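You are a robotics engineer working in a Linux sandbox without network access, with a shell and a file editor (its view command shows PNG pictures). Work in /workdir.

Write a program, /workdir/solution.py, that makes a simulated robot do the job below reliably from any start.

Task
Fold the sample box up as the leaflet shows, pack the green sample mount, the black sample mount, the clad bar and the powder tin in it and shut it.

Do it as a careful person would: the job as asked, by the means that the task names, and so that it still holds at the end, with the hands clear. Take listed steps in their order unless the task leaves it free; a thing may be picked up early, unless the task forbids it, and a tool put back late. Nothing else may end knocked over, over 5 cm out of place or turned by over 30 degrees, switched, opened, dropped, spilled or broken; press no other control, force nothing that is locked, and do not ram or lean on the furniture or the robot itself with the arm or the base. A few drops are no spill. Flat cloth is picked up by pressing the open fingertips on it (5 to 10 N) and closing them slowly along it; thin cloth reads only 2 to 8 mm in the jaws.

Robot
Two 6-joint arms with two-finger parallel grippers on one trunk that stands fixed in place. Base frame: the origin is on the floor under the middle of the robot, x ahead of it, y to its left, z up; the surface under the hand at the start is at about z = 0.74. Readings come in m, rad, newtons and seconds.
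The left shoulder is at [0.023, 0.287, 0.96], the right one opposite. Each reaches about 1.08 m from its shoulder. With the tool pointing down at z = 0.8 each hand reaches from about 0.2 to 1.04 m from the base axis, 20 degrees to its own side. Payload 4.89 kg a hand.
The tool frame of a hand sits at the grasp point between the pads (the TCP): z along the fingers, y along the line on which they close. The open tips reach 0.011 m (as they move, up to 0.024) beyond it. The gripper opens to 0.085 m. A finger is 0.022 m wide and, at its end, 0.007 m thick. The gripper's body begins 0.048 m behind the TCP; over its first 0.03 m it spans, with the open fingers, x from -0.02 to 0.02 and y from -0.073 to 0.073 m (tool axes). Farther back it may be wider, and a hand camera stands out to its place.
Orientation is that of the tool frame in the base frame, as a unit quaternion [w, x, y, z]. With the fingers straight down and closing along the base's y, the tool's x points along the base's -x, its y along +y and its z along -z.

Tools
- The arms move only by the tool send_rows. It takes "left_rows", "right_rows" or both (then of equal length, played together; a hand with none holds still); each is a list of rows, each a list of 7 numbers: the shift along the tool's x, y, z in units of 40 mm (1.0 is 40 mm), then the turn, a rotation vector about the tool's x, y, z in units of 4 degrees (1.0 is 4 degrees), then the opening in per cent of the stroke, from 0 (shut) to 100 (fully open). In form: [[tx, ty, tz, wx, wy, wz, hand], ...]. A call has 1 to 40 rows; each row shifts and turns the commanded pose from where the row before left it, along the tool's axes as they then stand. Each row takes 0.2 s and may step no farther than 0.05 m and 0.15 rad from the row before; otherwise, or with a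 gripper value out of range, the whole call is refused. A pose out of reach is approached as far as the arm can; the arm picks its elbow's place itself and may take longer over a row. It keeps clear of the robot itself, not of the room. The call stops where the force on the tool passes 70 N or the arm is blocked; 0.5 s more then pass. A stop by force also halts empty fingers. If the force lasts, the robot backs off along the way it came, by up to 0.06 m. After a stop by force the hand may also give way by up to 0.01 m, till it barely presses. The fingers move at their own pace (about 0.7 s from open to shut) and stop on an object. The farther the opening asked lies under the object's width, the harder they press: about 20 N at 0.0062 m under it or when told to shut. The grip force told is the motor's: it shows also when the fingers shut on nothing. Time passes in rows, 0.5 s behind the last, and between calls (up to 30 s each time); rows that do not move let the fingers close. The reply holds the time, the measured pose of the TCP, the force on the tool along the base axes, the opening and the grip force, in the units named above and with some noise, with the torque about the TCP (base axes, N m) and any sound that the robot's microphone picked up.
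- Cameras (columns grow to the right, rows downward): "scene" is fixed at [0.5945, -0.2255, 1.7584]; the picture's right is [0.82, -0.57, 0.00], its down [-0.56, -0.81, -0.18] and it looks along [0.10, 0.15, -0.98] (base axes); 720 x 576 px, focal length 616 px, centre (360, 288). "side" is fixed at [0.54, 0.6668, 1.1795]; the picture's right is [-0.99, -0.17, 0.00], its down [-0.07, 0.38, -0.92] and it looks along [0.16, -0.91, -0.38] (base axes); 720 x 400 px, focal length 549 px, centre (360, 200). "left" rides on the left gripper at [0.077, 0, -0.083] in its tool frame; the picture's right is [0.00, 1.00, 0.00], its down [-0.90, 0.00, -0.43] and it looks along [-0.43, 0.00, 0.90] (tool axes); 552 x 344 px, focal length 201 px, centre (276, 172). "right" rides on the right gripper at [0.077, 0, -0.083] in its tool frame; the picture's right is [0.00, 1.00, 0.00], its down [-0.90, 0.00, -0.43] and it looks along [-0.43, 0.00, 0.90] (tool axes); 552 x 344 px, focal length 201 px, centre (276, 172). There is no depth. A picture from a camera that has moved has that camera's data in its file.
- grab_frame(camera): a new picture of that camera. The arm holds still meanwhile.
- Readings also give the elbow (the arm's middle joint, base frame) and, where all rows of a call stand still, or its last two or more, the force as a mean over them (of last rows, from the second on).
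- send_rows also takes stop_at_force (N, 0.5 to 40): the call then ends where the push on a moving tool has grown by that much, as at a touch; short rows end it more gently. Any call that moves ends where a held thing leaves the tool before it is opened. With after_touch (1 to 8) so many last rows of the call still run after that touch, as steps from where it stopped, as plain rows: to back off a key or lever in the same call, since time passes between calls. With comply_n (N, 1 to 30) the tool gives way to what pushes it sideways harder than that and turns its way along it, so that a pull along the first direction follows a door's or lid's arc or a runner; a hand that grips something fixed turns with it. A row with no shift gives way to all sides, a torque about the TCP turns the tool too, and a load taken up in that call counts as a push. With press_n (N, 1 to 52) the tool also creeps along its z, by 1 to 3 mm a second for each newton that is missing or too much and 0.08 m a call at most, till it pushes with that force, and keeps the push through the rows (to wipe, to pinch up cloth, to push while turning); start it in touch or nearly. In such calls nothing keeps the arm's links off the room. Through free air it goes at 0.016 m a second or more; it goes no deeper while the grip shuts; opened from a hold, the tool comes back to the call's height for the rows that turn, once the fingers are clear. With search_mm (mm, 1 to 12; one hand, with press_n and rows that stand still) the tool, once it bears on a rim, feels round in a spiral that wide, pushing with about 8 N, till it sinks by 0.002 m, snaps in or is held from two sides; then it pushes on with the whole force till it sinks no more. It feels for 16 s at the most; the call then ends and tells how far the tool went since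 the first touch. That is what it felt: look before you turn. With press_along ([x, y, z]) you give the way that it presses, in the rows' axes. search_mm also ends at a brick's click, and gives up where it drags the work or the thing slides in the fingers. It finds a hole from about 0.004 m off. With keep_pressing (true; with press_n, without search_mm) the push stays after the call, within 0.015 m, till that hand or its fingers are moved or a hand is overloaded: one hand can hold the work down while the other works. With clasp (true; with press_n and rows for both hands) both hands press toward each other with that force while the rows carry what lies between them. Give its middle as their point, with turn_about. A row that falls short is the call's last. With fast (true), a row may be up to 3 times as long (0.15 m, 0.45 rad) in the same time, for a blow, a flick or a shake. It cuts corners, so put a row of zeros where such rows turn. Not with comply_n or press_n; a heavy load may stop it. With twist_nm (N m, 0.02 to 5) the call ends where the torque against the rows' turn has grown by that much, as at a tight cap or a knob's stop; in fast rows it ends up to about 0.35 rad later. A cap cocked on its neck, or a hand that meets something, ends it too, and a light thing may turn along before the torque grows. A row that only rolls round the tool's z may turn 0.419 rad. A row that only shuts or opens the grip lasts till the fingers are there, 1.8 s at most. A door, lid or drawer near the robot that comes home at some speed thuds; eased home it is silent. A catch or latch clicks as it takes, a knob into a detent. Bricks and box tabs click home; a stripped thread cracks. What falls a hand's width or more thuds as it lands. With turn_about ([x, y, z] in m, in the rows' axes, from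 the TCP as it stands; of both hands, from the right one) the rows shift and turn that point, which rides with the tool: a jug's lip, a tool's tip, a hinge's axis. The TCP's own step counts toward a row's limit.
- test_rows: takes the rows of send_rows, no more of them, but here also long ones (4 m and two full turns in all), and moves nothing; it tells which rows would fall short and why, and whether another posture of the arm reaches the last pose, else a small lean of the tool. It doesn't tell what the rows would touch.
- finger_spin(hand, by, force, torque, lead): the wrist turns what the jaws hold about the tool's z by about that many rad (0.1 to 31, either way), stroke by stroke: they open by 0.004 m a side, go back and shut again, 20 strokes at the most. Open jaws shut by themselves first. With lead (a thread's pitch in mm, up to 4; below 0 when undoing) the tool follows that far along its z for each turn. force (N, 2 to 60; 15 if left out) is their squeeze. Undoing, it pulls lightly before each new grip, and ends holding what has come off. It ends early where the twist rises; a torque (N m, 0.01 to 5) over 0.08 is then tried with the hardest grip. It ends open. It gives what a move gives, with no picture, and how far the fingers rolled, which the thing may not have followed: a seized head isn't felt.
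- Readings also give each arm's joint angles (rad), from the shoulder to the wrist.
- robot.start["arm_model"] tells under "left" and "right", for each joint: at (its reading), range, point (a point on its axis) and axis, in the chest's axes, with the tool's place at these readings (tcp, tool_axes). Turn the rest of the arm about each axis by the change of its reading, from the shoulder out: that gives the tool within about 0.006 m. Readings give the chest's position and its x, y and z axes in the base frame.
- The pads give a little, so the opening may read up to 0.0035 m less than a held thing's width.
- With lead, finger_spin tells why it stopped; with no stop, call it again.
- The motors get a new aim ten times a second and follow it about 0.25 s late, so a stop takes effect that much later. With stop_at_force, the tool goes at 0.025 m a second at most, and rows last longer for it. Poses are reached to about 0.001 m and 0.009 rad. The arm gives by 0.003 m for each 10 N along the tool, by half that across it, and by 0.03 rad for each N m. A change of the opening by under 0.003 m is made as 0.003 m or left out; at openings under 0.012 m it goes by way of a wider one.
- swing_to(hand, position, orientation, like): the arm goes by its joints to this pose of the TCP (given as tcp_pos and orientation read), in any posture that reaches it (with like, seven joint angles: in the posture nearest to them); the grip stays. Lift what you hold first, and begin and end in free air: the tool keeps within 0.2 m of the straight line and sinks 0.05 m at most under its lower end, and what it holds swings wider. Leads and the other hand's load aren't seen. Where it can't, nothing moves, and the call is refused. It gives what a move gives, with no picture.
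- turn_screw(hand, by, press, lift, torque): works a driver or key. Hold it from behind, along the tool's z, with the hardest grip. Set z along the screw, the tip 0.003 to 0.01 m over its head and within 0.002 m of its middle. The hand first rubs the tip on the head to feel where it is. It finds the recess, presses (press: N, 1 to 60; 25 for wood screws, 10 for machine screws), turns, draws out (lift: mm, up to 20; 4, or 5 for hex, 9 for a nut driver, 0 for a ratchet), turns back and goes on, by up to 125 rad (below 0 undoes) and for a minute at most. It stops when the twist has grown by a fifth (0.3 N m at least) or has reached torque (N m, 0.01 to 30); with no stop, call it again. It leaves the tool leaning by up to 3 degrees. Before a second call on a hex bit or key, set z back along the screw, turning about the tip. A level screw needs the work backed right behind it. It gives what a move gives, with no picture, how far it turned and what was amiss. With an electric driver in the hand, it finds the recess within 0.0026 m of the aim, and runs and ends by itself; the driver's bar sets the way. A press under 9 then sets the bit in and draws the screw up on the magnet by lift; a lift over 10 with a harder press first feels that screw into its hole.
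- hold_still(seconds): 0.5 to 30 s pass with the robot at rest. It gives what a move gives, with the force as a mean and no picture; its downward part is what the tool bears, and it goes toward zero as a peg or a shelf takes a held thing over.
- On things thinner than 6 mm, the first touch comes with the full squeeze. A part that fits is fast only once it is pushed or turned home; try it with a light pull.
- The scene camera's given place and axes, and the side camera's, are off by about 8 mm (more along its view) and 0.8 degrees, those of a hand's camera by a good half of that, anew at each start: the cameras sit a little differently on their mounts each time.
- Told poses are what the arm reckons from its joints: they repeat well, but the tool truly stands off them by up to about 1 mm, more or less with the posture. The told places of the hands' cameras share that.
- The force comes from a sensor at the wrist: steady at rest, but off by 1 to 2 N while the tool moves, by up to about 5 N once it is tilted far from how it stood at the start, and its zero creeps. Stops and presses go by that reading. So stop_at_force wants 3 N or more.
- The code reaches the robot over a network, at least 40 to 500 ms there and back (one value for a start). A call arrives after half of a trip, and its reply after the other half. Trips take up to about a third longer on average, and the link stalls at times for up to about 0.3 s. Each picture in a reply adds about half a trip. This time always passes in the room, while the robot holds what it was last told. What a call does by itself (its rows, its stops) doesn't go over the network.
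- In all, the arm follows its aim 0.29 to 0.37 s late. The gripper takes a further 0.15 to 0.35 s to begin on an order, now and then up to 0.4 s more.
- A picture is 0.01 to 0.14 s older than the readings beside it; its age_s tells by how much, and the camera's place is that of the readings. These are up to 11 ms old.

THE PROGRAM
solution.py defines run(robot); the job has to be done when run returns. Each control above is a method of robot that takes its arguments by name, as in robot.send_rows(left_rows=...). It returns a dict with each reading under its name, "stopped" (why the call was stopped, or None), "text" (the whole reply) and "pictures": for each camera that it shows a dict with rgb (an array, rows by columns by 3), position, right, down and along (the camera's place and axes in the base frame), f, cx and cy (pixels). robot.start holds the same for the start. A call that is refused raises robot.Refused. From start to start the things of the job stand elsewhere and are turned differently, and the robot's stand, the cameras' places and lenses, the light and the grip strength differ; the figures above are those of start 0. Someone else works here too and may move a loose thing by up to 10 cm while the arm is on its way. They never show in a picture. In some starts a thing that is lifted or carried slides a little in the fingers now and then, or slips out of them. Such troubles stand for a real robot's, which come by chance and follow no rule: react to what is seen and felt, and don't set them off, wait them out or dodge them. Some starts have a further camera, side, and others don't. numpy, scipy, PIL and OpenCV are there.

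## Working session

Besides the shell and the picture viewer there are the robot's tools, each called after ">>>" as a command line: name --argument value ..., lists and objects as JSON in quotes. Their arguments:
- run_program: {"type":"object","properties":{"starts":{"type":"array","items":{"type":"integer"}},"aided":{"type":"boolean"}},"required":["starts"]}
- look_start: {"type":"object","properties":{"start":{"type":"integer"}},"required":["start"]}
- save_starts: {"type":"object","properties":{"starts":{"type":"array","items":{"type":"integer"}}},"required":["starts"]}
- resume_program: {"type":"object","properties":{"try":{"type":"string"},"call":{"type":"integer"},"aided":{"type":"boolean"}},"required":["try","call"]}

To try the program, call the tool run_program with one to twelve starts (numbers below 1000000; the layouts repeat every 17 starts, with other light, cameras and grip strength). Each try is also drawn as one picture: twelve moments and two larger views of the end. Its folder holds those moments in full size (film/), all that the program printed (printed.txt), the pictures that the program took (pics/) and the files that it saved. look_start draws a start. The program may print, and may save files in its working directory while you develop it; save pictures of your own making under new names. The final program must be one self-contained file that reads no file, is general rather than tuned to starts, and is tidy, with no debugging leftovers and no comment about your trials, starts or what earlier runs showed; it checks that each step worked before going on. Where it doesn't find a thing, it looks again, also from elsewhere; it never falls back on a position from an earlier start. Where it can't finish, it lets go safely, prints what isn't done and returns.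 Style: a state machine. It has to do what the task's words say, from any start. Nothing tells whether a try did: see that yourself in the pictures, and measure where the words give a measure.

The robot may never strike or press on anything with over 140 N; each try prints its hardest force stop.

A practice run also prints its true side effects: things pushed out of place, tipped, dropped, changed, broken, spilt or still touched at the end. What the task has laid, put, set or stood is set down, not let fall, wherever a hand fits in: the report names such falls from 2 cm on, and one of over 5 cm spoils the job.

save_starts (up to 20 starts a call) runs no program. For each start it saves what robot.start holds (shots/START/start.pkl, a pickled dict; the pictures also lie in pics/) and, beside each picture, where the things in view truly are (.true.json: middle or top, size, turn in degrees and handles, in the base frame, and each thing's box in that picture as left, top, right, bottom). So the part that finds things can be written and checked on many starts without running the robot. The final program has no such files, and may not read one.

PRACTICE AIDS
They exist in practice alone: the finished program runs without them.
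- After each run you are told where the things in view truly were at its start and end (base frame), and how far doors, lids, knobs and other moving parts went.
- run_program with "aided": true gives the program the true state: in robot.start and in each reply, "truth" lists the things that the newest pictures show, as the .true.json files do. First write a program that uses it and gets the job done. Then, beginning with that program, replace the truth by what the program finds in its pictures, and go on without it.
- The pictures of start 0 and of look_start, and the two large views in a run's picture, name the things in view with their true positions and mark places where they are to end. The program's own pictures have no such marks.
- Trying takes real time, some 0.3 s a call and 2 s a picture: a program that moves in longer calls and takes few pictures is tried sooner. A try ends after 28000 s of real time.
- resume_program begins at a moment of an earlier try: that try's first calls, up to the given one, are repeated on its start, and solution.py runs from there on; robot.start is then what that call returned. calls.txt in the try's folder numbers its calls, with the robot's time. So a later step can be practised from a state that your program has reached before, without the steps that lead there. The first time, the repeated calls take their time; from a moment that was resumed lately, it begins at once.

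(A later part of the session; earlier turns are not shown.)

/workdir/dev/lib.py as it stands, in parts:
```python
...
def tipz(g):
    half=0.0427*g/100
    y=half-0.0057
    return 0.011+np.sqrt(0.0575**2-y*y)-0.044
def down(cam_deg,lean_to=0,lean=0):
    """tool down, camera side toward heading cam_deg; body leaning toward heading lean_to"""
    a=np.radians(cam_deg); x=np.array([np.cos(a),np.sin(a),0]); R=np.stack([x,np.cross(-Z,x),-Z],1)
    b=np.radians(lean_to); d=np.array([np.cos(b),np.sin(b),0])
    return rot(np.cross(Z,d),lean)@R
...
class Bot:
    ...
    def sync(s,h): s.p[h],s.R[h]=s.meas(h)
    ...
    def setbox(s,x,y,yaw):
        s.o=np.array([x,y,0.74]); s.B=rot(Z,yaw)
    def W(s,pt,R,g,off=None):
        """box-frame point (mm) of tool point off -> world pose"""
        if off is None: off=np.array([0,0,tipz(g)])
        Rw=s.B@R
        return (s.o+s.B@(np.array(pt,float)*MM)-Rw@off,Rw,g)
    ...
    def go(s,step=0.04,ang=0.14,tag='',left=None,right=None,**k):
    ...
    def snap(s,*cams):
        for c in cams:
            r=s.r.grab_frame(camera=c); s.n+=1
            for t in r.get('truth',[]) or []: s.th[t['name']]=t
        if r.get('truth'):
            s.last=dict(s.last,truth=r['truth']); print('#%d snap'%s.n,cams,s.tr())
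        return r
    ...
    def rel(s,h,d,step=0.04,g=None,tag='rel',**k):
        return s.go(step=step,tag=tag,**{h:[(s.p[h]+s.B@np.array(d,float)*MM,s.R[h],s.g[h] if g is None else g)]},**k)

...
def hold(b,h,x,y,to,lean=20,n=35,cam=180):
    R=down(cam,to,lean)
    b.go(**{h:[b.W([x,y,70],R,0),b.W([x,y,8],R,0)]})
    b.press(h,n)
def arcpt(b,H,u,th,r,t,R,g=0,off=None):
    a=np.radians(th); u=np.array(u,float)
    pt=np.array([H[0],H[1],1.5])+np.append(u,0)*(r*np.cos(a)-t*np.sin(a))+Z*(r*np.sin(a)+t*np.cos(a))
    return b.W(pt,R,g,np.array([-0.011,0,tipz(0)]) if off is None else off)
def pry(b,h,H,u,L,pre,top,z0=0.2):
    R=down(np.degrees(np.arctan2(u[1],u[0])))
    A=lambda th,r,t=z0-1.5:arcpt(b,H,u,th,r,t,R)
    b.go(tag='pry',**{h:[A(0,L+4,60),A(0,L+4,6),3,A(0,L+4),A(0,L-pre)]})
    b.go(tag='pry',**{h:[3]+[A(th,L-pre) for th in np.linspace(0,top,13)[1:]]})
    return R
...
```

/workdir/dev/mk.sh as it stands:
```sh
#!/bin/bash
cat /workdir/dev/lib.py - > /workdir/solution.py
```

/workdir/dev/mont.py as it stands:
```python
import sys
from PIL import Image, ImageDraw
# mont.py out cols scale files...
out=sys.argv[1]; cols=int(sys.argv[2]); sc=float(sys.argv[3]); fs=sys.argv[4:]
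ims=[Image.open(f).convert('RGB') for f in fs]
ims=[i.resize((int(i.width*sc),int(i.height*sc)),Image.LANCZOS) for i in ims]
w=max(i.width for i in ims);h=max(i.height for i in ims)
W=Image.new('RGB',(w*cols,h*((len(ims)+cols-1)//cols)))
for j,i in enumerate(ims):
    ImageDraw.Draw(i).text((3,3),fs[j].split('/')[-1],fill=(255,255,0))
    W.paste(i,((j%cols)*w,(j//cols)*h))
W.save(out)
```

```bash
cd /workdir; d=$(ls -d runs/* | tail -1); echo $d; cut -c1-260 $d/printed.txt | grep -v truth; ls $d/pics/*.png
```

```text
runs/009_start8
#1  | l F [-0.  -0.1 -0.2] | r tip [  -0.2 -159.3  120.1] e [-0.3  0.7  0.1] 0.1 F [-1.  -0.7  1. ] o 0.0 T [0. 0. 1.] -77 0
#2  | l tip [ 0.3 29.7  8.4] e [ 0.4 -0.2  0.3] 0.1 F [-0.  -0.5 -0.5] o 0.0 | r F [-0.5 -0.8  0.6] T [0. 0. 1.] -77 0
#3 press [ 0.4 29.7  2.9] [-6.5  6.1 33.9] []
#4 pry | l F [-6.   6.9 34.1] | r tip [  -0.2 -140.9    1.1] e [-0.2 -6.   0.9] 1.0 F [ -0.2 -20.    0.9] o 0.0 T [ 1. -0.  1.] -77 0
#5 pry | l F [-5.2  7.5 33.8] | r tip [  -0.3 -126.3   31.1] e [-0.4 -4.2  4.1] 0.6 F [ -1.5 -12.9   9.5] o 0.0 T [ 1. -0.  1.] -77 0 rs:51
#6 side | l F [-5.1  6.8 33.6] | r tip [ -0.6 -80.7  23.4] e [-0.7 -2.   2. ] 0.3 F [-0.1 -7.6  5.4] o 0.0 T [ 1. -0.  1.] -77 0 rbe:-2 rfe:-2 rs:136
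#7 wait 6 27.2 [-4.8375  6.4868 33.8   ] [-0.1506 -7.1573  4.4   ] T [ 1. -0.  1.] -77 0 rbe:-6 rfe:-6 rs:137
#8 side | l F [-4.6  6.2 33.9] | r tip [   0.  -127.5   55. ] e [-0.1 -0.1 -0. ] 0.2 F [-0.1 -0.6  0.9] o 0.0 T [ 1. -0.  1.] -77 0 rbe:-1 rfe:-1 rs:80
#9 ear | l F [-4.2  6.1 33.9] | r tip [-51.7 -61.4  20.1] e [-0.   1.   0.1] 0.3 F [-1.   0.1  1.5] o 0.0 T [ 1. -0.  1.] -77 0 rbe:-1 rfe:142 rs:78
#10 ear | l F [-3.6  6.  33.5] | r tip [-95.3 -63.9  55.8] e [ 0.   0.6 -0.2] 0.2 F [-0.2 -0.6  0.4] o 0.0 T [ 1. -0.  1.] -77 0 rbe:-1 rfe:73 rs:76
#11 ear | l F [-3.3  5.8 33.7] | r tip [ 51.8 -61.2  19.9] e [-0.   1.1 -0.1] 0.3 F [ 0.8 -0.8  1.1] o 0.0 T [ 1. -0.  1.] -77 0 rbe:143 rfe:73 rs:79
#12 ear | l F [-3.3  5.6 33.3] | r tip [ 95.4 -63.6  56. ] e [-0.1  0.9 -0. ] 0.2 F [ 0.4 -0.4  0. ] o 0.0 T [ 1. -0.  1.] -77 0 rbe:73 rs:76
#13 snap ('left',) T [ 1. -0.  1.] -77 0 rbe:73 rs:76
#14  | l tip [ -0.2 138.8  85. ] e [ -0.2  -1.3 -15. ] 0.4 F [-0.1 -0.5 -0.4] o 0.0 | r tip [  0.5 -99.7  79.5] e [ 0.5  0.3 -0.6] 0.1 F [ 0.1 -0.8  1.7] o 0.0 T [1. 1. 2.] -77 0 rbe:73 rfe:73 rs:76
#15  | l F [-0.2 -0.1 -0.2] | r tip [ -0.1 -29.3   8. ] e [-0.1  0.7 -0.1] 0.1 F [ 0.6 -0.5  1.2] o 0.0 T [1. 1. 2.] -77 0 rbe:73 rfe:73 rs:76
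#16 press [  0.1 -29.2   2.6] [-8.6  0.7 35. ] []
#17 pry | l tip [ -0.2 141.    0.2] e [-0.2  6.  -0. ] 1.2 F [-0.4 15.6  3.2] o 0.0 | r F [-6.7 -1.6 34.7] T [ 1. -0.  1.] -77 0 rbe:73 rfe:73 rs:76
#18 pry | l tip [  0.5 128.1  28.9] e [0.6 5.7 1.9] 1.2 F [-1.3 15.7  8.2] o 0.0 | r F [-5.4 -4.6 34. ] T [ 2. -1.  1.] -77 0 ls:47 rbe:73 rfe:73 rs:76
#19 side | l tip [ 0.3 80.7 23.7] e [0.2 1.9 2.3] 0.5 F [1.  4.  5.2] o 0.0 | r F [-5.4 -4.1 34. ] T [ 2. -1.  1.] -77 0 lbe:-1 lfe:-1 ls:134 rbe:73 rfe:73 rs:76
#20 wait 6 73.7 [1.3148 3.3884 5.    ] [-5.1863 -4.1173 33.8   ] T [ 2. -1.  1.] -77 0 lbe:-2 lfe:-2 ls:135 rbe:73 rfe:73 rs:76
#21 side | l tip [ -0.6 128.2  55.4] e [-0.7  0.6  0.4] 0.3 F [ 0.1 -0.2 -0.1] o 0.0 | r F [-5.  -3.8 34.3] T [ 2. -1.  1.] -77 0 lbe:-1 lfe:-1 ls:79 rbe:73 rfe:73 rs:76
#22 ear | l tip [-46.6  66.7  19.2] e [ 0.2 -0.2 -0.8] 0.3 F [-1.  -0.4  0.3] o 0.0 | r F [-4.7 -3.4 34.3] T [ 3. -2.  1.] -77 0 lbe:-1 lfe:152 ls:74 rbe:73 rfe:73 rs:76
#23 ear | l tip [-95.3  64.9  54.8] e [ 0.1  0.2 -1.2] 0.3 F [-0.1  0.1 -0.2] o 0.0 | r F [-4.3 -3.7 34.1] T [ 3. -2.  1.] -77 0 lbe:-1 lfe:82 ls:74 rbe:73 rfe:73 rs:76
#24 ear | l tip [47.3 67.3 19.3] e [ 0.4  0.4 -0.7] 0.3 F [ 0.5 -0.4  0. ] o 0.0 | r F [-4.  -2.9 33.7] T [ 3. -2.  1.] -77 0 lbe:156 lfe:82 ls:75 rbe:73 rfe:73 rs:76
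#25 ear | l tip [95.7 64.7 54.9] e [ 0.3  0.1 -1.1] 0.3 F [-0.1  0.  -0.4] o 0.0 | r F [-3.8 -3.1 33.9] T [ 3. -2.  1.] -77 0 lbe:80 lfe:82 ls:74 rbe:73 rfe:73 rs:76
#27 snap ('right', 'scene') T [ 3. -2.  1.] -77 0 lbe:80 lfe:82 ls:74 rbe:73 rfe:73 rs:76
runs/009_start8/pics/000_left.png
runs/009_start8/pics/000_right.png
runs/009_start8/pics/000_scene.png
runs/009_start8/pics/000_side.png
runs/009_start8/pics/019_left.png
runs/009_start8/pics/038_right.png
runs/009_start8/pics/039_scene.png
```

```bash
cd /workdir; cat >> dev/lib.py <<'E'
def release(b,h,up=60):
    b.rel(h,[0,0,up+15]); b.sync(h)
def front(b,h,y=20):
    H=(-76.5,y);u=(-1,0)
    R=pry(b,h,H,u,83,6,40)
    off=np.array([-0.011,0,tipz(0)])
    P=lambda x,z:b.W([x,y,z],R,0,off)
    b.go(tag='front',**{h:[10,P(-150,56),P(-165,50),20,P(-165,12),10,P(-145,14)]+[arcpt(b,H,u,th,70,-1.5,R) for th in (30,40,50)]})
    for th in (60,70,80,90):
        b.go(tag='front%d'%th,**{h:[6,arcpt(b,H,u,th,66,-1.5,R)]})
    return R
E
dev/mk.sh <<'E'
def run(robot):
    b=Bot(robot); b.setbox(0.5727,-0.1355,13.3)
    release(b,'right')
    b.go(left=[b.W([-60,100,90],down(120),0),b.W([-160,20,70],down(180),0)])
    hold(b,'right',35,-25,-60,15,cam=-90)
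    R=front(b,'left')
    b.snap('right','scene')
    off=np.array([-0.011,0,tipz(0)])
    P=lambda x,z:b.W([x,20,z],R,0,off)
    for x,z in [(-68,70),(-60,68),(-52,63),(-46,56),(-43,49),(-42,43)]:
        b.go(tag='roll',left=[4,P(x,z)])
    b.snap('right','scene')
E
```

```text
(no output)
```

>>> resume_program --try "runs/009_start8" --call 27 --aided true

```text
start 8: the program ran to its end; ended at 135 s after 21 calls; force stops 0; side effects: lab box is still touched; picture: runs/010_start8/film.png
truly, at the start (base frame, m): sample box middle [0.57, -0.135, 0.741], turned -77.0 degrees; green sample mount middle [0.594, 0.137, 0.75], turned -100.0 degrees; sample box inside top [0.572, -0.135, 0.743], turned -77.0 degrees; black sample mount middle [0.541, 0.054, 0.75], turned -107.0 degrees; clad bar middle [0.534, -0.432, 0.749], turned -110.0 degrees; powder tin middle [0.74, -0.37, 0.752], turned -47.0 degrees; outer cone middle [0.63, 0.315, 0.876], turned -90.0 degrees; sample box right front ear middle [0.501, -0.265, 0.741], turned to 0.0 degrees (shut 90.0, open 0.0); union nut middle [0.63, 0.315, 0.839], turned -90.0 degrees; sample box inner wall middle [0.432, -0.167, 0.741], turned to 0.0 degrees (shut 90.0, open 0.0); sample box right side middle [0.596, -0.243, 0.741], turned to 0.0 degrees (shut 90.0, open 0.0); sample box wall top middle [0.454, -0.162, 0.741], turned to 0.0 degrees (shut 90.0, open 0.0); sample box front wall middle [0.476, -0.157, 0.741], turned to -0.0 degrees (shut 90.0, open 0.0); sample box left side middle [0.545, -0.027, 0.741], turned to 0.0 degrees (shut 90.0, open 0.0); sample box left back ear middle [0.638, -0.005, 0.741], turned to 0.0 degrees (shut 90.0, open 0.0); scrap tray middle [0.71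, 0.16, 0.752], turned -90.0 degrees
truly, at the end (base frame, m): sample box middle [0.575, -0.135, 0.741], turned -77.0 degrees; green sample mount middle [0.594, 0.137, 0.75], turned -100.0 degrees; sample box inside top [0.577, -0.135, 0.743], turned -77.0 degrees; black sample mount middle [0.541, 0.054, 0.75], turned -107.0 degrees; clad bar middle [0.534, -0.432, 0.749], turned -110.0 degrees; powder tin middle [0.74, -0.37, 0.752], turned -47.0 degrees; sample box right back ear middle [0.67, -0.19, 0.765], turned to 73.6 degrees (shut 90.0, open 0.0); sample box left front ear middle [0.484, -0.081, 0.767], turned to 82.0 degrees (shut 90.0, open 0.0); sample box back wall middle [0.669, -0.113, 0.741], turned to 0.3 degrees (shut 90.0, open 0.0); sample box right side middle [0.597, -0.229, 0.761], turned to 76.6 degrees (shut 90.0, open 0.0); sample box front wall middle [0.481, -0.157, 0.742], turned to 0.4 degrees (shut 90.0, open 0.0); sample box wall top middle [0.459, -0.162, 0.742], turned to -0.2 degrees (shut 90.0, open 0.0); sample box left side middle [0.553, -0.041, 0.76], turned to 74.8 degrees (shut 90.0, open 0.0); sample box right front ear middle [0.514, -0.225, 0.766], turned to 72.9 degrees (shut 90.0, open 0.0); sample box inner wall middle [0.437, -0.167, 0.742], turned to -0.0 degrees (shut 90.0, open 0.0); sample box left back ear middle [0.633, -0.044, 0.766], turned to 80.9 degrees (shut 90.0, open 0.0)
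truly, parts that move: sample box right front ear turns from 90 (shut) to 0 (open) degrees: 0 at the start, -6.1 to 142.2 on the way, 72.9 at the end; sample box inner wall turns from 90 (shut) to 0 (open) degrees: 0 at the start, 0 to 0 on the way, -0 at the end; sample box right side turns from 90 (shut) to 0 (open) degrees: 0 at the start, 0 to 137.2 on the way, 76.6 at the end; sample box wall top turns from 90 (shut) to 0 (open) degrees: 0 at the start, -0.2 to 0 on the way, -0.2 at the end; sample box front wall turns from 90 (shut) to 0 (open) degrees: -0 at the start, -0 to 0.4 on the way, 0.4 at the end; sample box left side turns from 90 (shut) to 0 (open) degrees: 0 at the start, 0 to 135.6 on the way, 74.8 at the end; sample box left back ear turns from 90 (shut) to 0 (open) degrees: 0 at the start, -2.7 to 156.6 on the way, 80.9 at the end; sample box right back ear turns from 90 (shut) to 0 (open) degrees: 0 at the start, -6.1 to 143.6 on the way, 73.6 at the end
0. -1.  1.] -77 0 lbe:80 lfe:82 ls:74 rbe:73 rfe:73 rs:76
#4 press [ 35.6 -24.8   4.5] [-9.6  0.7 36.2] []
#5 pry | l tip [-168.3   20.5    0.5] e [-3.5  0.5  0.3] 0.8 F [-9.3  1.5  1.4] o 0.0 | r F [-4.6  0.3 34.7] T [1. 0. 1.] -77 0 lbe:80 lfe:82 ls:74 rbe:73 rfe:73 rs:76
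#6 pry | l tip [-147.1   19.9   50.5] e [ 0.4 -0.1  0.5] 0.3 F [-0.4 -0.2 -0.5] o 0.0 | r F [-1.5 -0.3 34.5] T [ 2. -0.  1.] -77 0 lbe:80 lfe:82 ls:74 rbe:73 rfe:73 rs:76
#7 front | l tip [-133.5   20.3   54.8] e [0.2 0.3 0.6] 0.3 F [-0.2 -0.1 -0.4] o 0.0 | r F [-0.9 -0.3 33.8] T [ 2. -0.  1.] -77 0 lbe:80 lfe:82 ls:74 rbe:73 rfe:73 rs:76
#8 front60 | l tip [-122.5   20.5   58.8] e [-0.6  0.5  0.9] 0.3 F [-0.6 -0.1 -0.4] o 0.0 | r F [-1.3 -0.5 34.3] T [ 2. -0.  1.] -77 0 lbe:80 lfe:82 ls:74 rbe:73 rfe:73 rs:76
#9 front70 | l tip [-111.5   20.4   63.8] e [0.1 0.5 0.8] 0.3 F [-0.8 -0.  -0.3] o 0.0 | r F [-1.1 -0.2 34.1] T [ 2. -0.  1.] -77 0 lbe:80 lfe:82 ls:74 rbe:73 rfe:72 rs:76
#10 front80 | l tip [-100.4   20.4   66.3] e [0.1 0.4 0. ] 0.3 F [-0.4  0.1 -0.4] o 0.0 | r F [-1.  -0.2 34.2] T [ 2. -0.  1.] -77 0 lbe:80 lfe:82 ls:74 rbe:73 rfe:72 rs:76
#11 front90 | l tip [-89.   20.4  67.6] e [0.1 0.4 0.1] 0.2 F [-0.2  0.6 -0.1] o 0.0 | r F [-1.1  0.1 33.9] T [ 2. -0.  1.] -77 0 lbe:80 lfe:82 ls:74 rbe:73 rfe:72 rs:76
#13 snap ('right', 'scene') T [ 2. -0.  1.] -77 0 lbe:80 lfe:82 ls:74 rbe:73 rfe:72 rs:76
#14 roll | l tip [-78.7  20.   70.2] e [0.4 0.  0.2] 0.3 F [-0.4  0.4 -0.5] o 0.0 | r F [-1.  -0.1 34.1] T [ 2. -0.  1.] -77 0 lbe:80 lfe:82 ls:74 rbe:73 rfe:72 rs:76
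#15 roll | l tip [-71.   20.6  68. ] e [ 0.2  0.7 -0. ] 0.3 F [-0.4 -0.2 -0.1] o 0.0 | r F [-0.9 -0.2 34. ] T [ 2. -0.  1.] -77 0 lbe:80 lfe:82 ls:74 rbe:73 rfe:72 rs:76
#16 roll | l tip [-62.4  20.4  62.9] e [ 0.7  0.4 -0.1] 0.2 F [-0.3  0.1 -0.1] o 0.0 | r F [-0.7 -0.3 33.6] T [ 2. -0.  1.] -77 0 lbe:80 lfe:82 ls:74 rbe:73 rfe:72 rs:76
#17 roll | l tip [-56.3  20.4  56.4] e [0.8 0.5 0.4] 0.3 F [-0.3  0.1 -0.1] o 0.0 | r F [-0.9 -0.6 33.8] T [ 2. -0.  1.] -77 0 lbe:80 lfe:82 ls:74 rbe:73 rfe:72 rs:76
#18 roll | l tip [-53.8  20.5  48.6] e [ 0.3  0.5 -0.4] 0.2 F [-0.1  0.3 -0.2] o 0.0 | r F [-0.8 -0.1 34.1] T [ 2. -0.  1.] -77 0 lbe:80 lfe:82 ls:74 rbe:73 rfe:72 rs:76
#19 roll | l tip [-52.6  20.8  42.7] e [ 0.5  0.7 -0.3] 0.2 F [-0.2  0.   0.3] o 0.0 | r F [-1.2 -0.2 34.1] T [ 2. -0.  1.] -77 0 lbe:80 lfe:82 ls:74 rbe:73 rfe:72 rs:76
#21 snap ('right', 'scene') T [ 2. -0.  1.] -77 0 lbe:80 lfe:82 ls:74 rbe:73 rfe:72 rs:76
```

```bash
cd /workdir; d=$(ls -d runs/* | tail -1); echo $d; cut -c1-260 $d/printed.txt | grep -v truth | head -12; ls $d/pics/*.png; python3 dev/mont.py /tmp/a.png 2 1.3 $d/pics/*.png
```

```text
runs/010_start8
#1 rel | l F [-0.5  0.   0. ] | r tip [ -2.2 -28.5  64.7] e [ -1.3   1.5 -12.8] 0.3 F [ 0.1 -0.1  0.2] o 0.0 T [ 0. -1.  1.] -77 0 lbe:80 lfe:82 ls:74 rbe:73 rfe:73 rs:76
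#2  | l tip [-159.2   20.3   70.3] e [0.9 0.2 0.3] 0.2 F [ 0.3 -0.1 -0.1] o 0.0 | r F [-0.2 -0.4  0.6] T [ 0. -1.  1.] -77 0 lbe:80 lfe:82 ls:74 rbe:73 rfe:73 rs:76
#3  | l F [ 0.5 -0.4 -0.1] | r tip [ 35.4 -24.7   8.5] e [0.6 0.4 0.5] 0.5 F [0.7 0.2 1.1] o 0.0 T [ 0. -1.  1.] -77 0 lbe:80 lfe:82 ls:74 rbe:73 rfe:73 rs:76
#4 press [ 35.6 -24.8   4.5] [-9.6  0.7 36.2] []
#5 pry | l tip [-168.3   20.5    0.5] e [-3.5  0.5  0.3] 0.8 F [-9.3  1.5  1.4] o 0.0 | r F [-4.6  0.3 34.7] T [1. 0. 1.] -77 0 lbe:80 lfe:82 ls:74 rbe:73 rfe:73 rs:76
#6 pry | l tip [-147.1   19.9   50.5] e [ 0.4 -0.1  0.5] 0.3 F [-0.4 -0.2 -0.5] o 0.0 | r F [-1.5 -0.3 34.5] T [ 2. -0.  1.] -77 0 lbe:80 lfe:82 ls:74 rbe:73 rfe:73 rs:76
#7 front | l tip [-133.5   20.3   54.8] e [0.2 0.3 0.6] 0.3 F [-0.2 -0.1 -0.4] o 0.0 | r F [-0.9 -0.3 33.8] T [ 2. -0.  1.] -77 0 lbe:80 lfe:82 ls:74 rbe:73 rfe:73 rs:76
#8 front60 | l tip [-122.5   20.5   58.8] e [-0.6  0.5  0.9] 0.3 F [-0.6 -0.1 -0.4] o 0.0 | r F [-1.3 -0.5 34.3] T [ 2. -0.  1.] -77 0 lbe:80 lfe:82 ls:74 rbe:73 rfe:73 rs:76
#9 front70 | l tip [-111.5   20.4   63.8] e [0.1 0.5 0.8] 0.3 F [-0.8 -0.  -0.3] o 0.0 | r F [-1.1 -0.2 34.1] T [ 2. -0.  1.] -77 0 lbe:80 lfe:82 ls:74 rbe:73 rfe:72 rs:76
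#10 front80 | l tip [-100.4   20.4   66.3] e [0.1 0.4 0. ] 0.3 F [-0.4  0.1 -0.4] o 0.0 | r F [-1.  -0.2 34.2] T [ 2. -0.  1.] -77 0 lbe:80 lfe:82 ls:74 rbe:73 rfe:72 rs:76
#11 front90 | l tip [-89.   20.4  67.6] e [0.1 0.4 0.1] 0.2 F [-0.2  0.6 -0.1] o 0.0 | r F [-1.1  0.1 33.9] T [ 2. -0.  1.] -77 0 lbe:80 lfe:82 ls:74 rbe:73 rfe:72 rs:76
#13 snap ('right', 'scene') T [ 2. -0.  1.] -77 0 lbe:80 lfe:82 ls:74 rbe:73 rfe:72 rs:76
runs/010_start8/pics/040_scene.png
runs/010_start8/pics/056_right.png
runs/010_start8/pics/057_scene.png
runs/010_start8/pics/065_right.png
runs/010_start8/pics/066_scene.png
```

View /tmp/a.png

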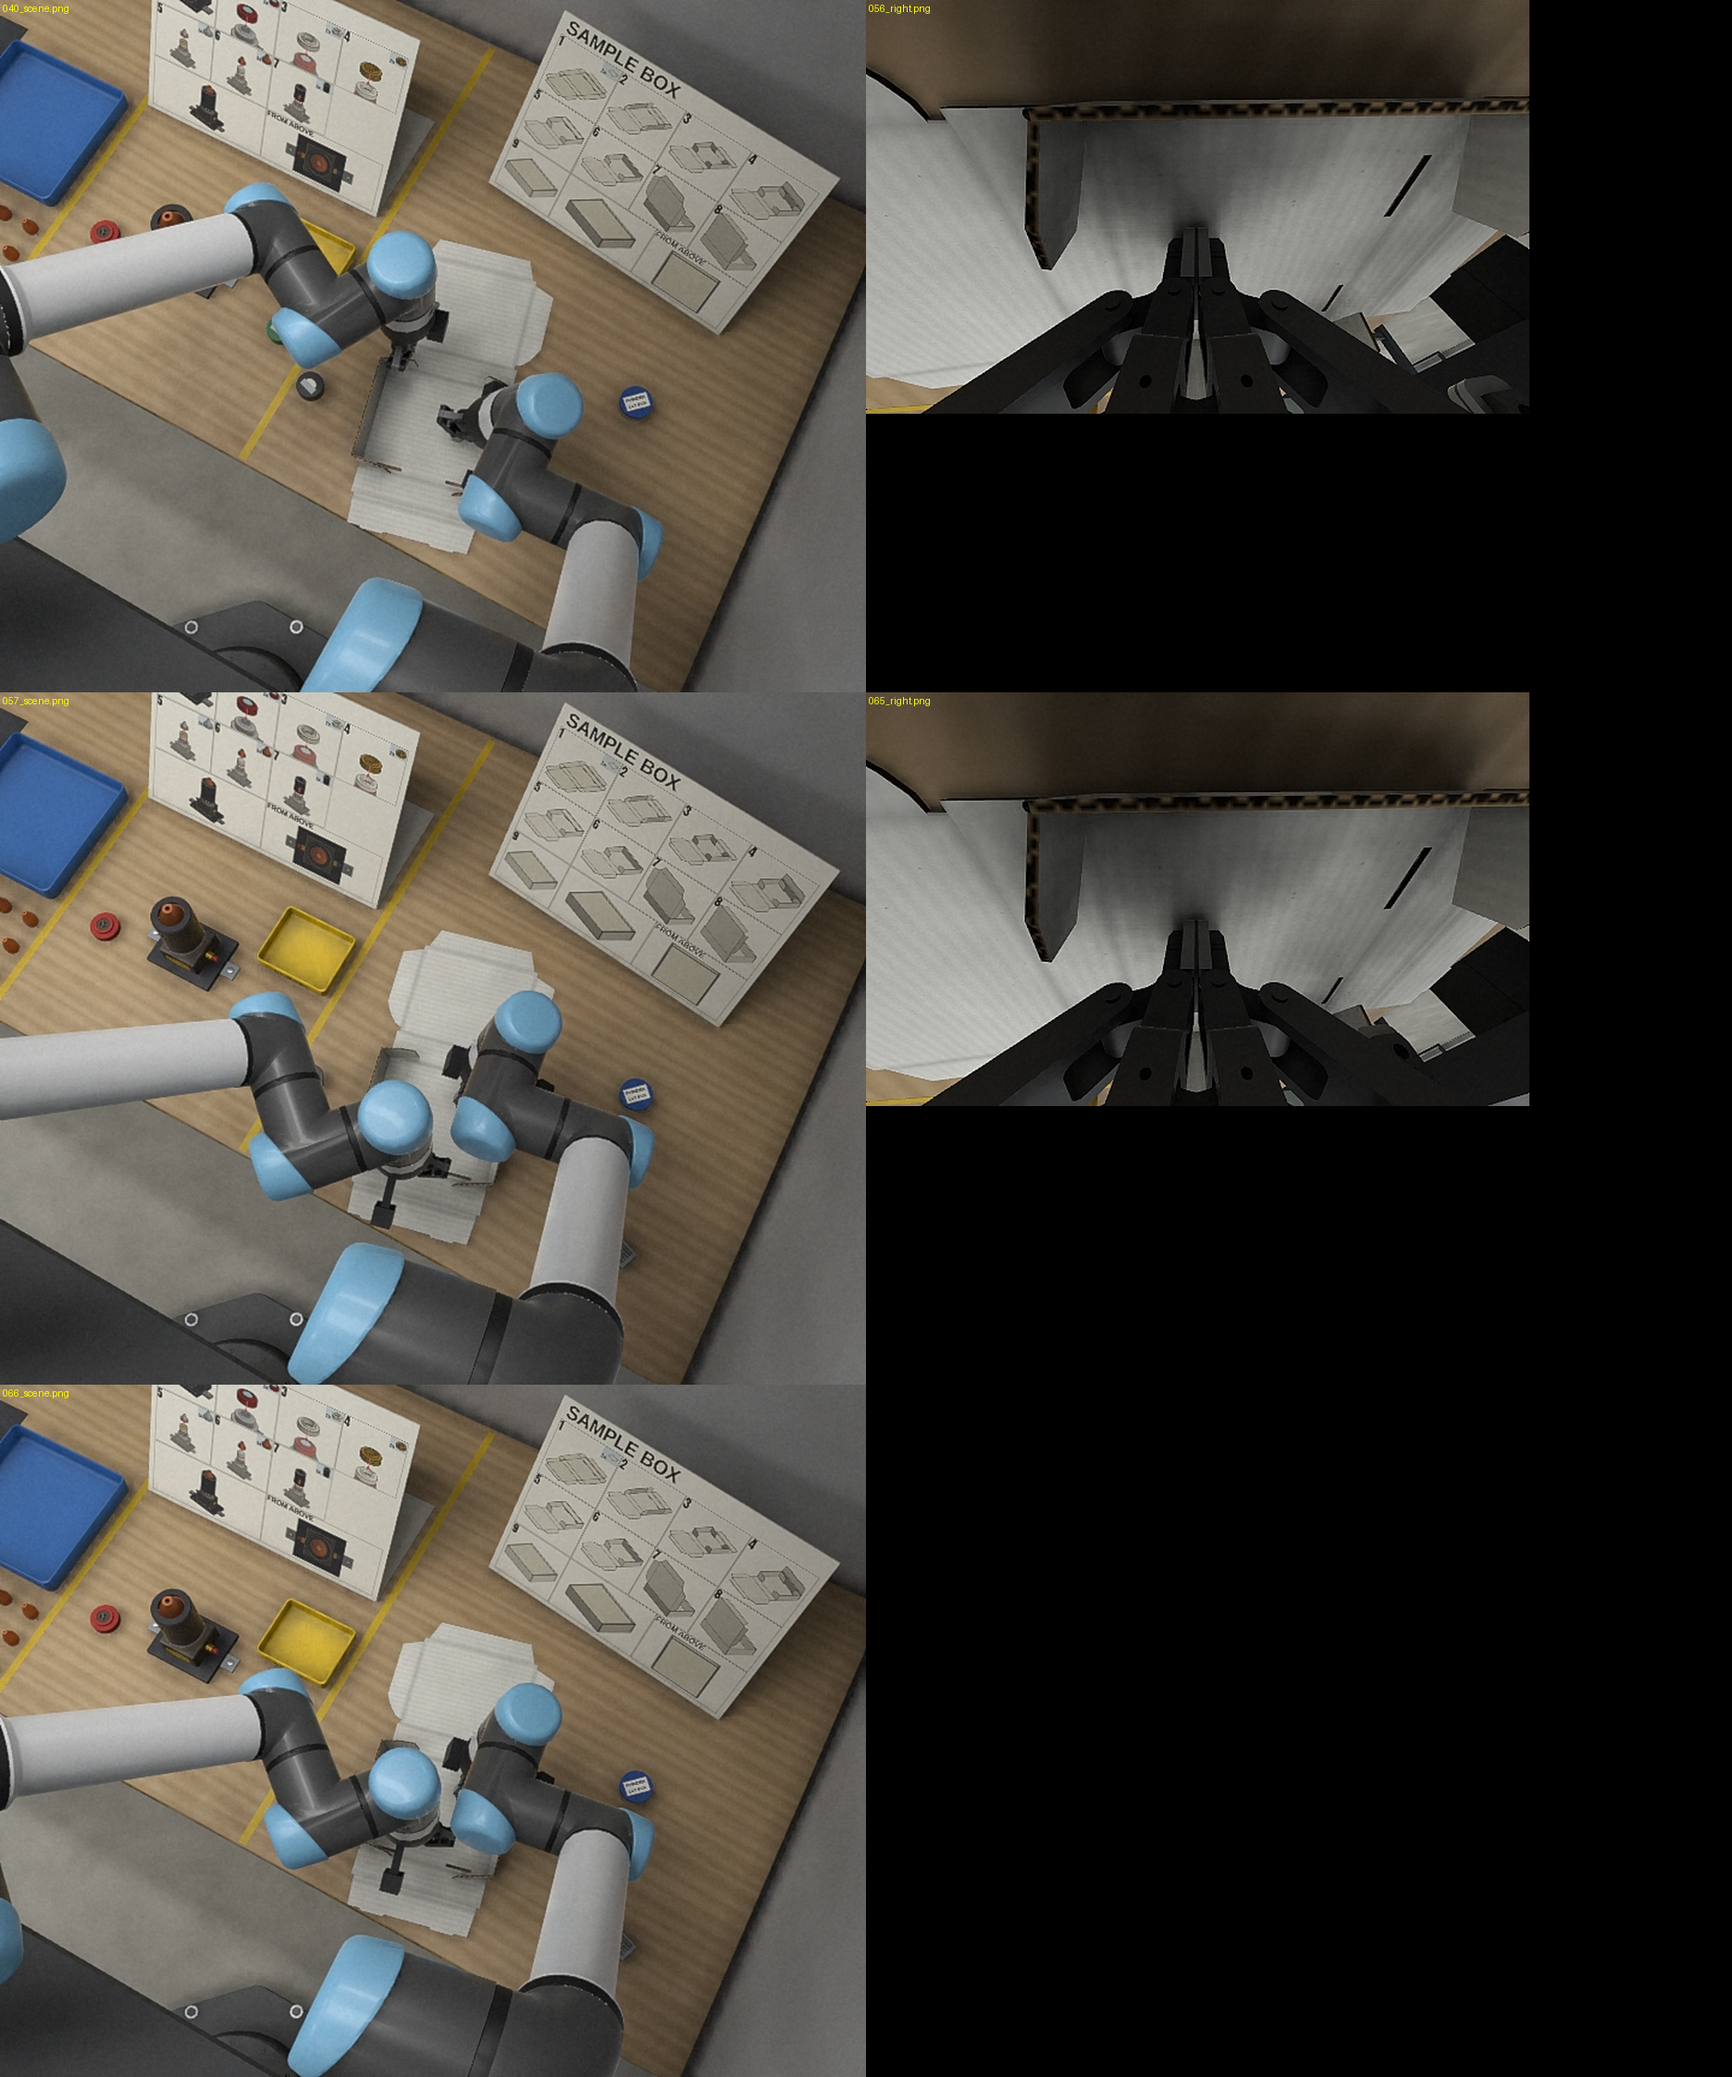

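```bash
cd /workdir; ls; ls runs; cat dev/lib.py; cat dev/util.py; cat dev/mk.sh; cat dev/mont.py
```

```text
dev
pics
runs
shots
solution.py
start0
truth_summary.py
002_start8
003_start8
004_start8
005_start8
006_start8
007_start8
008_start8
009_start8
010_start8
import numpy as np, cv2, json, pickle
from scipy.spatial.transform import Rotation as Rot
np.set_printoptions(precision=4,suppress=True,linewidth=160)
MM=1e-3
def q2R(q): return Rot.from_quat([q[1],q[2],q[3],q[0]]).as_matrix()
def R2q(R):
    x,y,z,w=Rot.from_matrix(R).as_quat(); return [float(w),float(x),float(y),float(z)]
def unit(v): v=np.asarray(v,float); return v/np.linalg.norm(v)
def frame(z,y):
    z=unit(z); y=np.asarray(y,float); y=unit(y-z*(y@z)); return np.stack([np.cross(y,z),y,z],1)
def rot(axis,deg): return Rot.from_rotvec(unit(axis)*np.radians(deg)).as_matrix()
X,Y,Z=np.eye(3)
def tipz(g):
    half=0.0427*g/100
    y=half-0.0057
    return 0.011+np.sqrt(0.0575**2-y*y)-0.044
def down(cam_deg,lean_to=0,lean=0):
    """tool down, camera side toward heading cam_deg; body leaning toward heading lean_to"""
    a=np.radians(cam_deg); x=np.array([np.cos(a),np.sin(a),0]); R=np.stack([x,np.cross(-Z,x),-Z],1)
    b=np.radians(lean_to); d=np.array([np.cos(b),np.sin(b),0])
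    return rot(np.cross(Z,d),lean)@R
def corners(g):
    h=0.0427*g/100; t=tipz(g)
    return np.array([[x,s*y,t] for x in(-.011,.011) for s in(-1,1) for y in(h,h+.007)])
def support(R,g,d,soft=1e-5):
    c=corners(g); v=(c@R.T)@unit(d); return c[v>v.max()-0.0007].mean(0)
class Bot:
    def __init__(s,robot):
        s.r=robot; s.last=robot.start; s.g={};s.p={};s.R={}; s.n=0
        for h in('left','right'):
            s.sync(h); s.g[h]=float(np.clip(s.last[h+'_opening']/0.0853*100,0,100))
            if s.g[h]<2: s.g[h]=0
        s.o=np.zeros(3); s.B=np.eye(3); s.th={}
    def meas(s,h): return np.array(s.last[h+'_tcp_pos']),q2R(s.last[h+'_orientation'])
    def sync(s,h): s.p[h],s.R[h]=s.meas(h)
    def force(s,h): return s.B.T@np.array(s.last[h+'_contact_force'])
    def setbox(s,x,y,yaw):
        s.o=np.array([x,y,0.74]); s.B=rot(Z,yaw)
    def W(s,pt,R,g,off=None):
        """box-frame point (mm) of tool point off -> world pose"""
        if off is None: off=np.array([0,0,tipz(g)])
        Rw=s.B@R
        return (s.o+s.B@(np.array(pt,float)*MM)-Rw@off,Rw,g)
    def loc(s,h,off=None,cmd=False):
        p,R=(s.p[h],s.R[h]) if cmd else s.meas(h)
        if off is None: off=np.array([0,0,tipz(s.g[h])])
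        return s.B.T@(p+R@off-s.o)/MM
    def dense(s,h,way,step,ang):
        out=[]; p0,R0,g0=s.p[h],s.R[h],s.g[h]
        for w in way:
            if not isinstance(w,tuple): step=w*MM; continue
            p,R,g=w
            rv=Rot.from_matrix(R0.T@R).as_rotvec()
            n=int(max(1,np.ceil(np.linalg.norm(p-p0)/step-1e-6),np.ceil(np.linalg.norm(rv)/ang)))
            for i in range(1,n+1): out.append((p0+(p-p0)*i/n,R0@Rot.from_rotvec(rv*i/n).as_matrix(),g0+(g-g0)*i/n))
            p0,R0,g0=p,R,g
        return out
    def go(s,step=0.04,ang=0.14,tag='',left=None,right=None,**k):
        D={h:s.dense(h,w,step,ang) for h,w in(('left',left),('right',right)) if w}
        n=max(map(len,D.values()))
        for d in D.values(): d+= [d[-1]]*(n-len(d))
        for a in range(0,n,40):
            args={}
            for h,d in D.items():
                rows=[]
                for p,R,g in d[a:a+40]:
                    rows.append([*map(float,s.R[h].T@(p-s.p[h])/0.04),*map(float,np.degrees(Rot.from_matrix(s.R[h].T@R).as_rotvec())/4),float(np.clip(g,0,100))])
                    s.p[h],s.R[h],s.g[h]=p,R,g
                args[h+'_rows']=rows
            s.last=s.r.send_rows(**args,**k); s.n+=1
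            extra=[l for l in s.last['text'].split('\n') if not l.startswith(('left_','right_','chest','clock','left joints','right joints'))]
            msg=f'#{s.n} {tag}'
            for h in('left','right'):
                p,R=s.meas(h); e=s.B.T@(p-s.p[h])/MM; ea=np.degrees(Rot.from_matrix(R.T@s.R[h]).magnitude())
                if h in D: msg+=f' | {h[0]} tip {np.round(s.loc(h),1)} e {np.round(e,1)} {ea:.1f} F {np.round(s.force(h),1)} o {s.last[h+"_opening"]*1000:.1f}'
                else: msg+=f' | {h[0]} F {np.round(s.force(h),1)}'
                if h in D and (s.last['stopped'] or np.linalg.norm(e)>12): s.sync(h)
            print(msg,*[x[:150] for x in extra],s.tr())
            if s.last['stopped']: break
        return s.last
    def tr(s):
        T=s.last.get('truth') or []
        out=[]
        for t in T:
            if 'now' in t and abs(t['now'])>0.5: out.append(''.join(w[0] for w in t['name'].split()[2:])+':%d'%t['now'])
            if t['name']=='sample box': out.append(str(np.round(s.B.T@(np.array(t['centre'])-s.o)/MM))+' %d %d'%(t['yaw'],t['tilt']))
        return 'T '+' '.join(sorted(out))
    def press(s,h,n=15,d=(0,0,-1),rows=6):
        a=s.R[h].T@(s.B@unit(d))
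        s.last=s.r.send_rows(**{h+'_rows':[[0,0,0,0,0,0,s.g[h]]]*rows},press_n=n,keep_pressing=True,press_along=[float(v) for v in a]); s.n+=1
        s.sync(h)
        print(f'#{s.n} press',np.round(s.loc(h),1),np.round(s.force(h),1),[l for l in s.last['text'].split('\n') if not l.startswith(('left_','right_','chest','clock','left joints','right joints'))])
    def wait(s,t):
        s.last=s.r.hold_still(seconds=t); s.n+=1; print(f'#{s.n} wait',t,s.last['clock'],s.force('left'),s.force('right'),s.tr())
    def truebox(s):
        for t in s.last['truth']:
            if t['name']=='sample box': return t
    def snap(s,*cams):
        for c in cams:
            r=s.r.grab_frame(camera=c); s.n+=1
            for t in r.get('truth',[]) or []: s.th[t['name']]=t
        if r.get('truth'):
            s.last=dict(s.last,truth=r['truth']); print('#%d snap'%s.n,cams,s.tr())
        return r
    def touch(s,h,d,dist,f=4,step=0.003):
        d=s.B@unit(d)
        return s.go(step=step,tag='touch',stop_at_force=f,**{h:[(s.p[h]+d*dist*MM,s.R[h],s.g[h])]})
    def rel(s,h,d,step=0.04,g=None,tag='rel',**k):
        return s.go(step=step,tag=tag,**{h:[(s.p[h]+s.B@np.array(d,float)*MM,s.R[h],s.g[h] if g is None else g)]},**k)

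OTHER={'left':'right','right':'left'}
def hold(b,h,x,y,to,lean=20,n=35,cam=180):
    R=down(cam,to,lean)
    b.go(**{h:[b.W([x,y,70],R,0),b.W([x,y,8],R,0)]})
    b.press(h,n)
def arcpt(b,H,u,th,r,t,R,g=0,off=None):
    a=np.radians(th); u=np.array(u,float)
    pt=np.array([H[0],H[1],1.5])+np.append(u,0)*(r*np.cos(a)-t*np.sin(a))+Z*(r*np.sin(a)+t*np.cos(a))
    return b.W(pt,R,g,np.array([-0.011,0,tipz(0)]) if off is None else off)
def pry(b,h,H,u,L,pre,top,z0=0.2):
    R=down(np.degrees(np.arctan2(u[1],u[0])))
    A=lambda th,r,t=z0-1.5:arcpt(b,H,u,th,r,t,R)
    b.go(tag='pry',**{h:[A(0,L+4,60),A(0,L+4,6),3,A(0,L+4),A(0,L-pre)]})
    b.go(tag='pry',**{h:[3]+[A(th,L-pre) for th in np.linspace(0,top,13)[1:]]})
    return R
def side(b,h,s,top=143,t=6):
    H=(0,s*91.5);u=(0,s)
    R=pry(b,h,H,u,39.5,7.5,55)
    off=np.array([-0.011,0,tipz(0)])
    P=lambda d,z:b.W([0,s*(91.5+d),z],R,0,off)
    A=lambda th:arcpt(b,H,u,th,31,-1.5,R)
    b.go(tag='side',**{h:[10,P(34,38),P(44,36),20,P(44,8),8,P(35,10),P(26,22),P(16,27),A(100),A(120),A(135),3,A(top)]})
    b.wait(t)
    b.go(tag='side',**{h:[15,arcpt(b,H,u,120,40,-3,R),P(5,55),P(25,55)]})
def ear(b,h,sx,sy,top=150,z=20,r=33):
    R=down(90*sy)
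    def E(th,gap=0):
        a=np.radians(th)
        e=np.array([sx*np.cos(a),-sy*np.sin(a),0]); n=np.array([-sx*np.sin(a),-sy*np.cos(a),0])
        pt=np.array([sx*73,sy*91.5,z])+e*r-n*(1.5+gap+7*abs(n[0])+11*abs(n[1]))
        return pt
    up=np.array([0,0,36])
    b.go(tag='ear',**{h:[b.W(E(0,20)+up,R,0),20,b.W(E(0,20),R,0),10]+[b.W(E(th),R,0) for th in np.linspace(0,top,11)]})
    b.go(tag='ear',**{h:[15,b.W(E(120),R,0),b.W(E(90),R,0),b.W(E(70),R,0),b.W(E(70)+up,R,0)]})
def release(b,h,up=60):
    b.rel(h,[0,0,up+15]); b.sync(h)
def front(b,h,y=20):
    H=(-76.5,y);u=(-1,0)
    R=pry(b,h,H,u,83,6,40)
    off=np.array([-0.011,0,tipz(0)])
    P=lambda x,z:b.W([x,y,z],R,0,off)
    b.go(tag='front',**{h:[10,P(-150,56),P(-165,50),20,P(-165,12),10,P(-145,14)]+[arcpt(b,H,u,th,70,-1.5,R) for th in (30,40,50)]})
    for th in (60,70,80,90):
        b.go(tag='front%d'%th,**{h:[6,arcpt(b,H,u,th,66,-1.5,R)]})
    return R
import numpy as np, json, pickle, cv2
def cam_of(path):
    c=json.load(open(path.replace('.png','.json')))
    for k in('position','right','down','along'): c[k]=np.array(c[k])
    c['rgb']=cv2.imread(path)[:,:,::-1].copy()
    return c
def ray(c,u,v):
    return c['along']+c['right']*(u-c['cx'])/c['f']+c['down']*(v-c['cy'])/c['f']
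def onz(c,u,v,z):
    d=ray(c,u,v); return c['position']+d*(z-c['position'][2])/d[2]
def proj(c,P):
    d=np.asarray(P,float)-c['position']; w=d@c['along']
    return np.stack([c['cx']+c['f']*(d@c['right'])/w,c['cy']+c['f']*(d@c['down'])/w],-1)
#!/bin/bash
cat /workdir/dev/lib.py - > /workdir/solution.py
import sys
from PIL import Image, ImageDraw
# mont.py out cols scale files...
out=sys.argv[1]; cols=int(sys.argv[2]); sc=float(sys.argv[3]); fs=sys.argv[4:]
ims=[Image.open(f).convert('RGB') for f in fs]
ims=[i.resize((int(i.width*sc),int(i.height*sc)),Image.LANCZOS) for i in ims]
w=max(i.width for i in ims);h=max(i.height for i in ims)
W=Image.new('RGB',(w*cols,h*((len(ims)+cols-1)//cols)))
for j,i in enumerate(ims):
    ImageDraw.Draw(i).text((3,3),fs[j].split('/')[-1],fill=(255,255,0))
    W.paste(i,((j%cols)*w,(j//cols)*h))
W.save(out)
```

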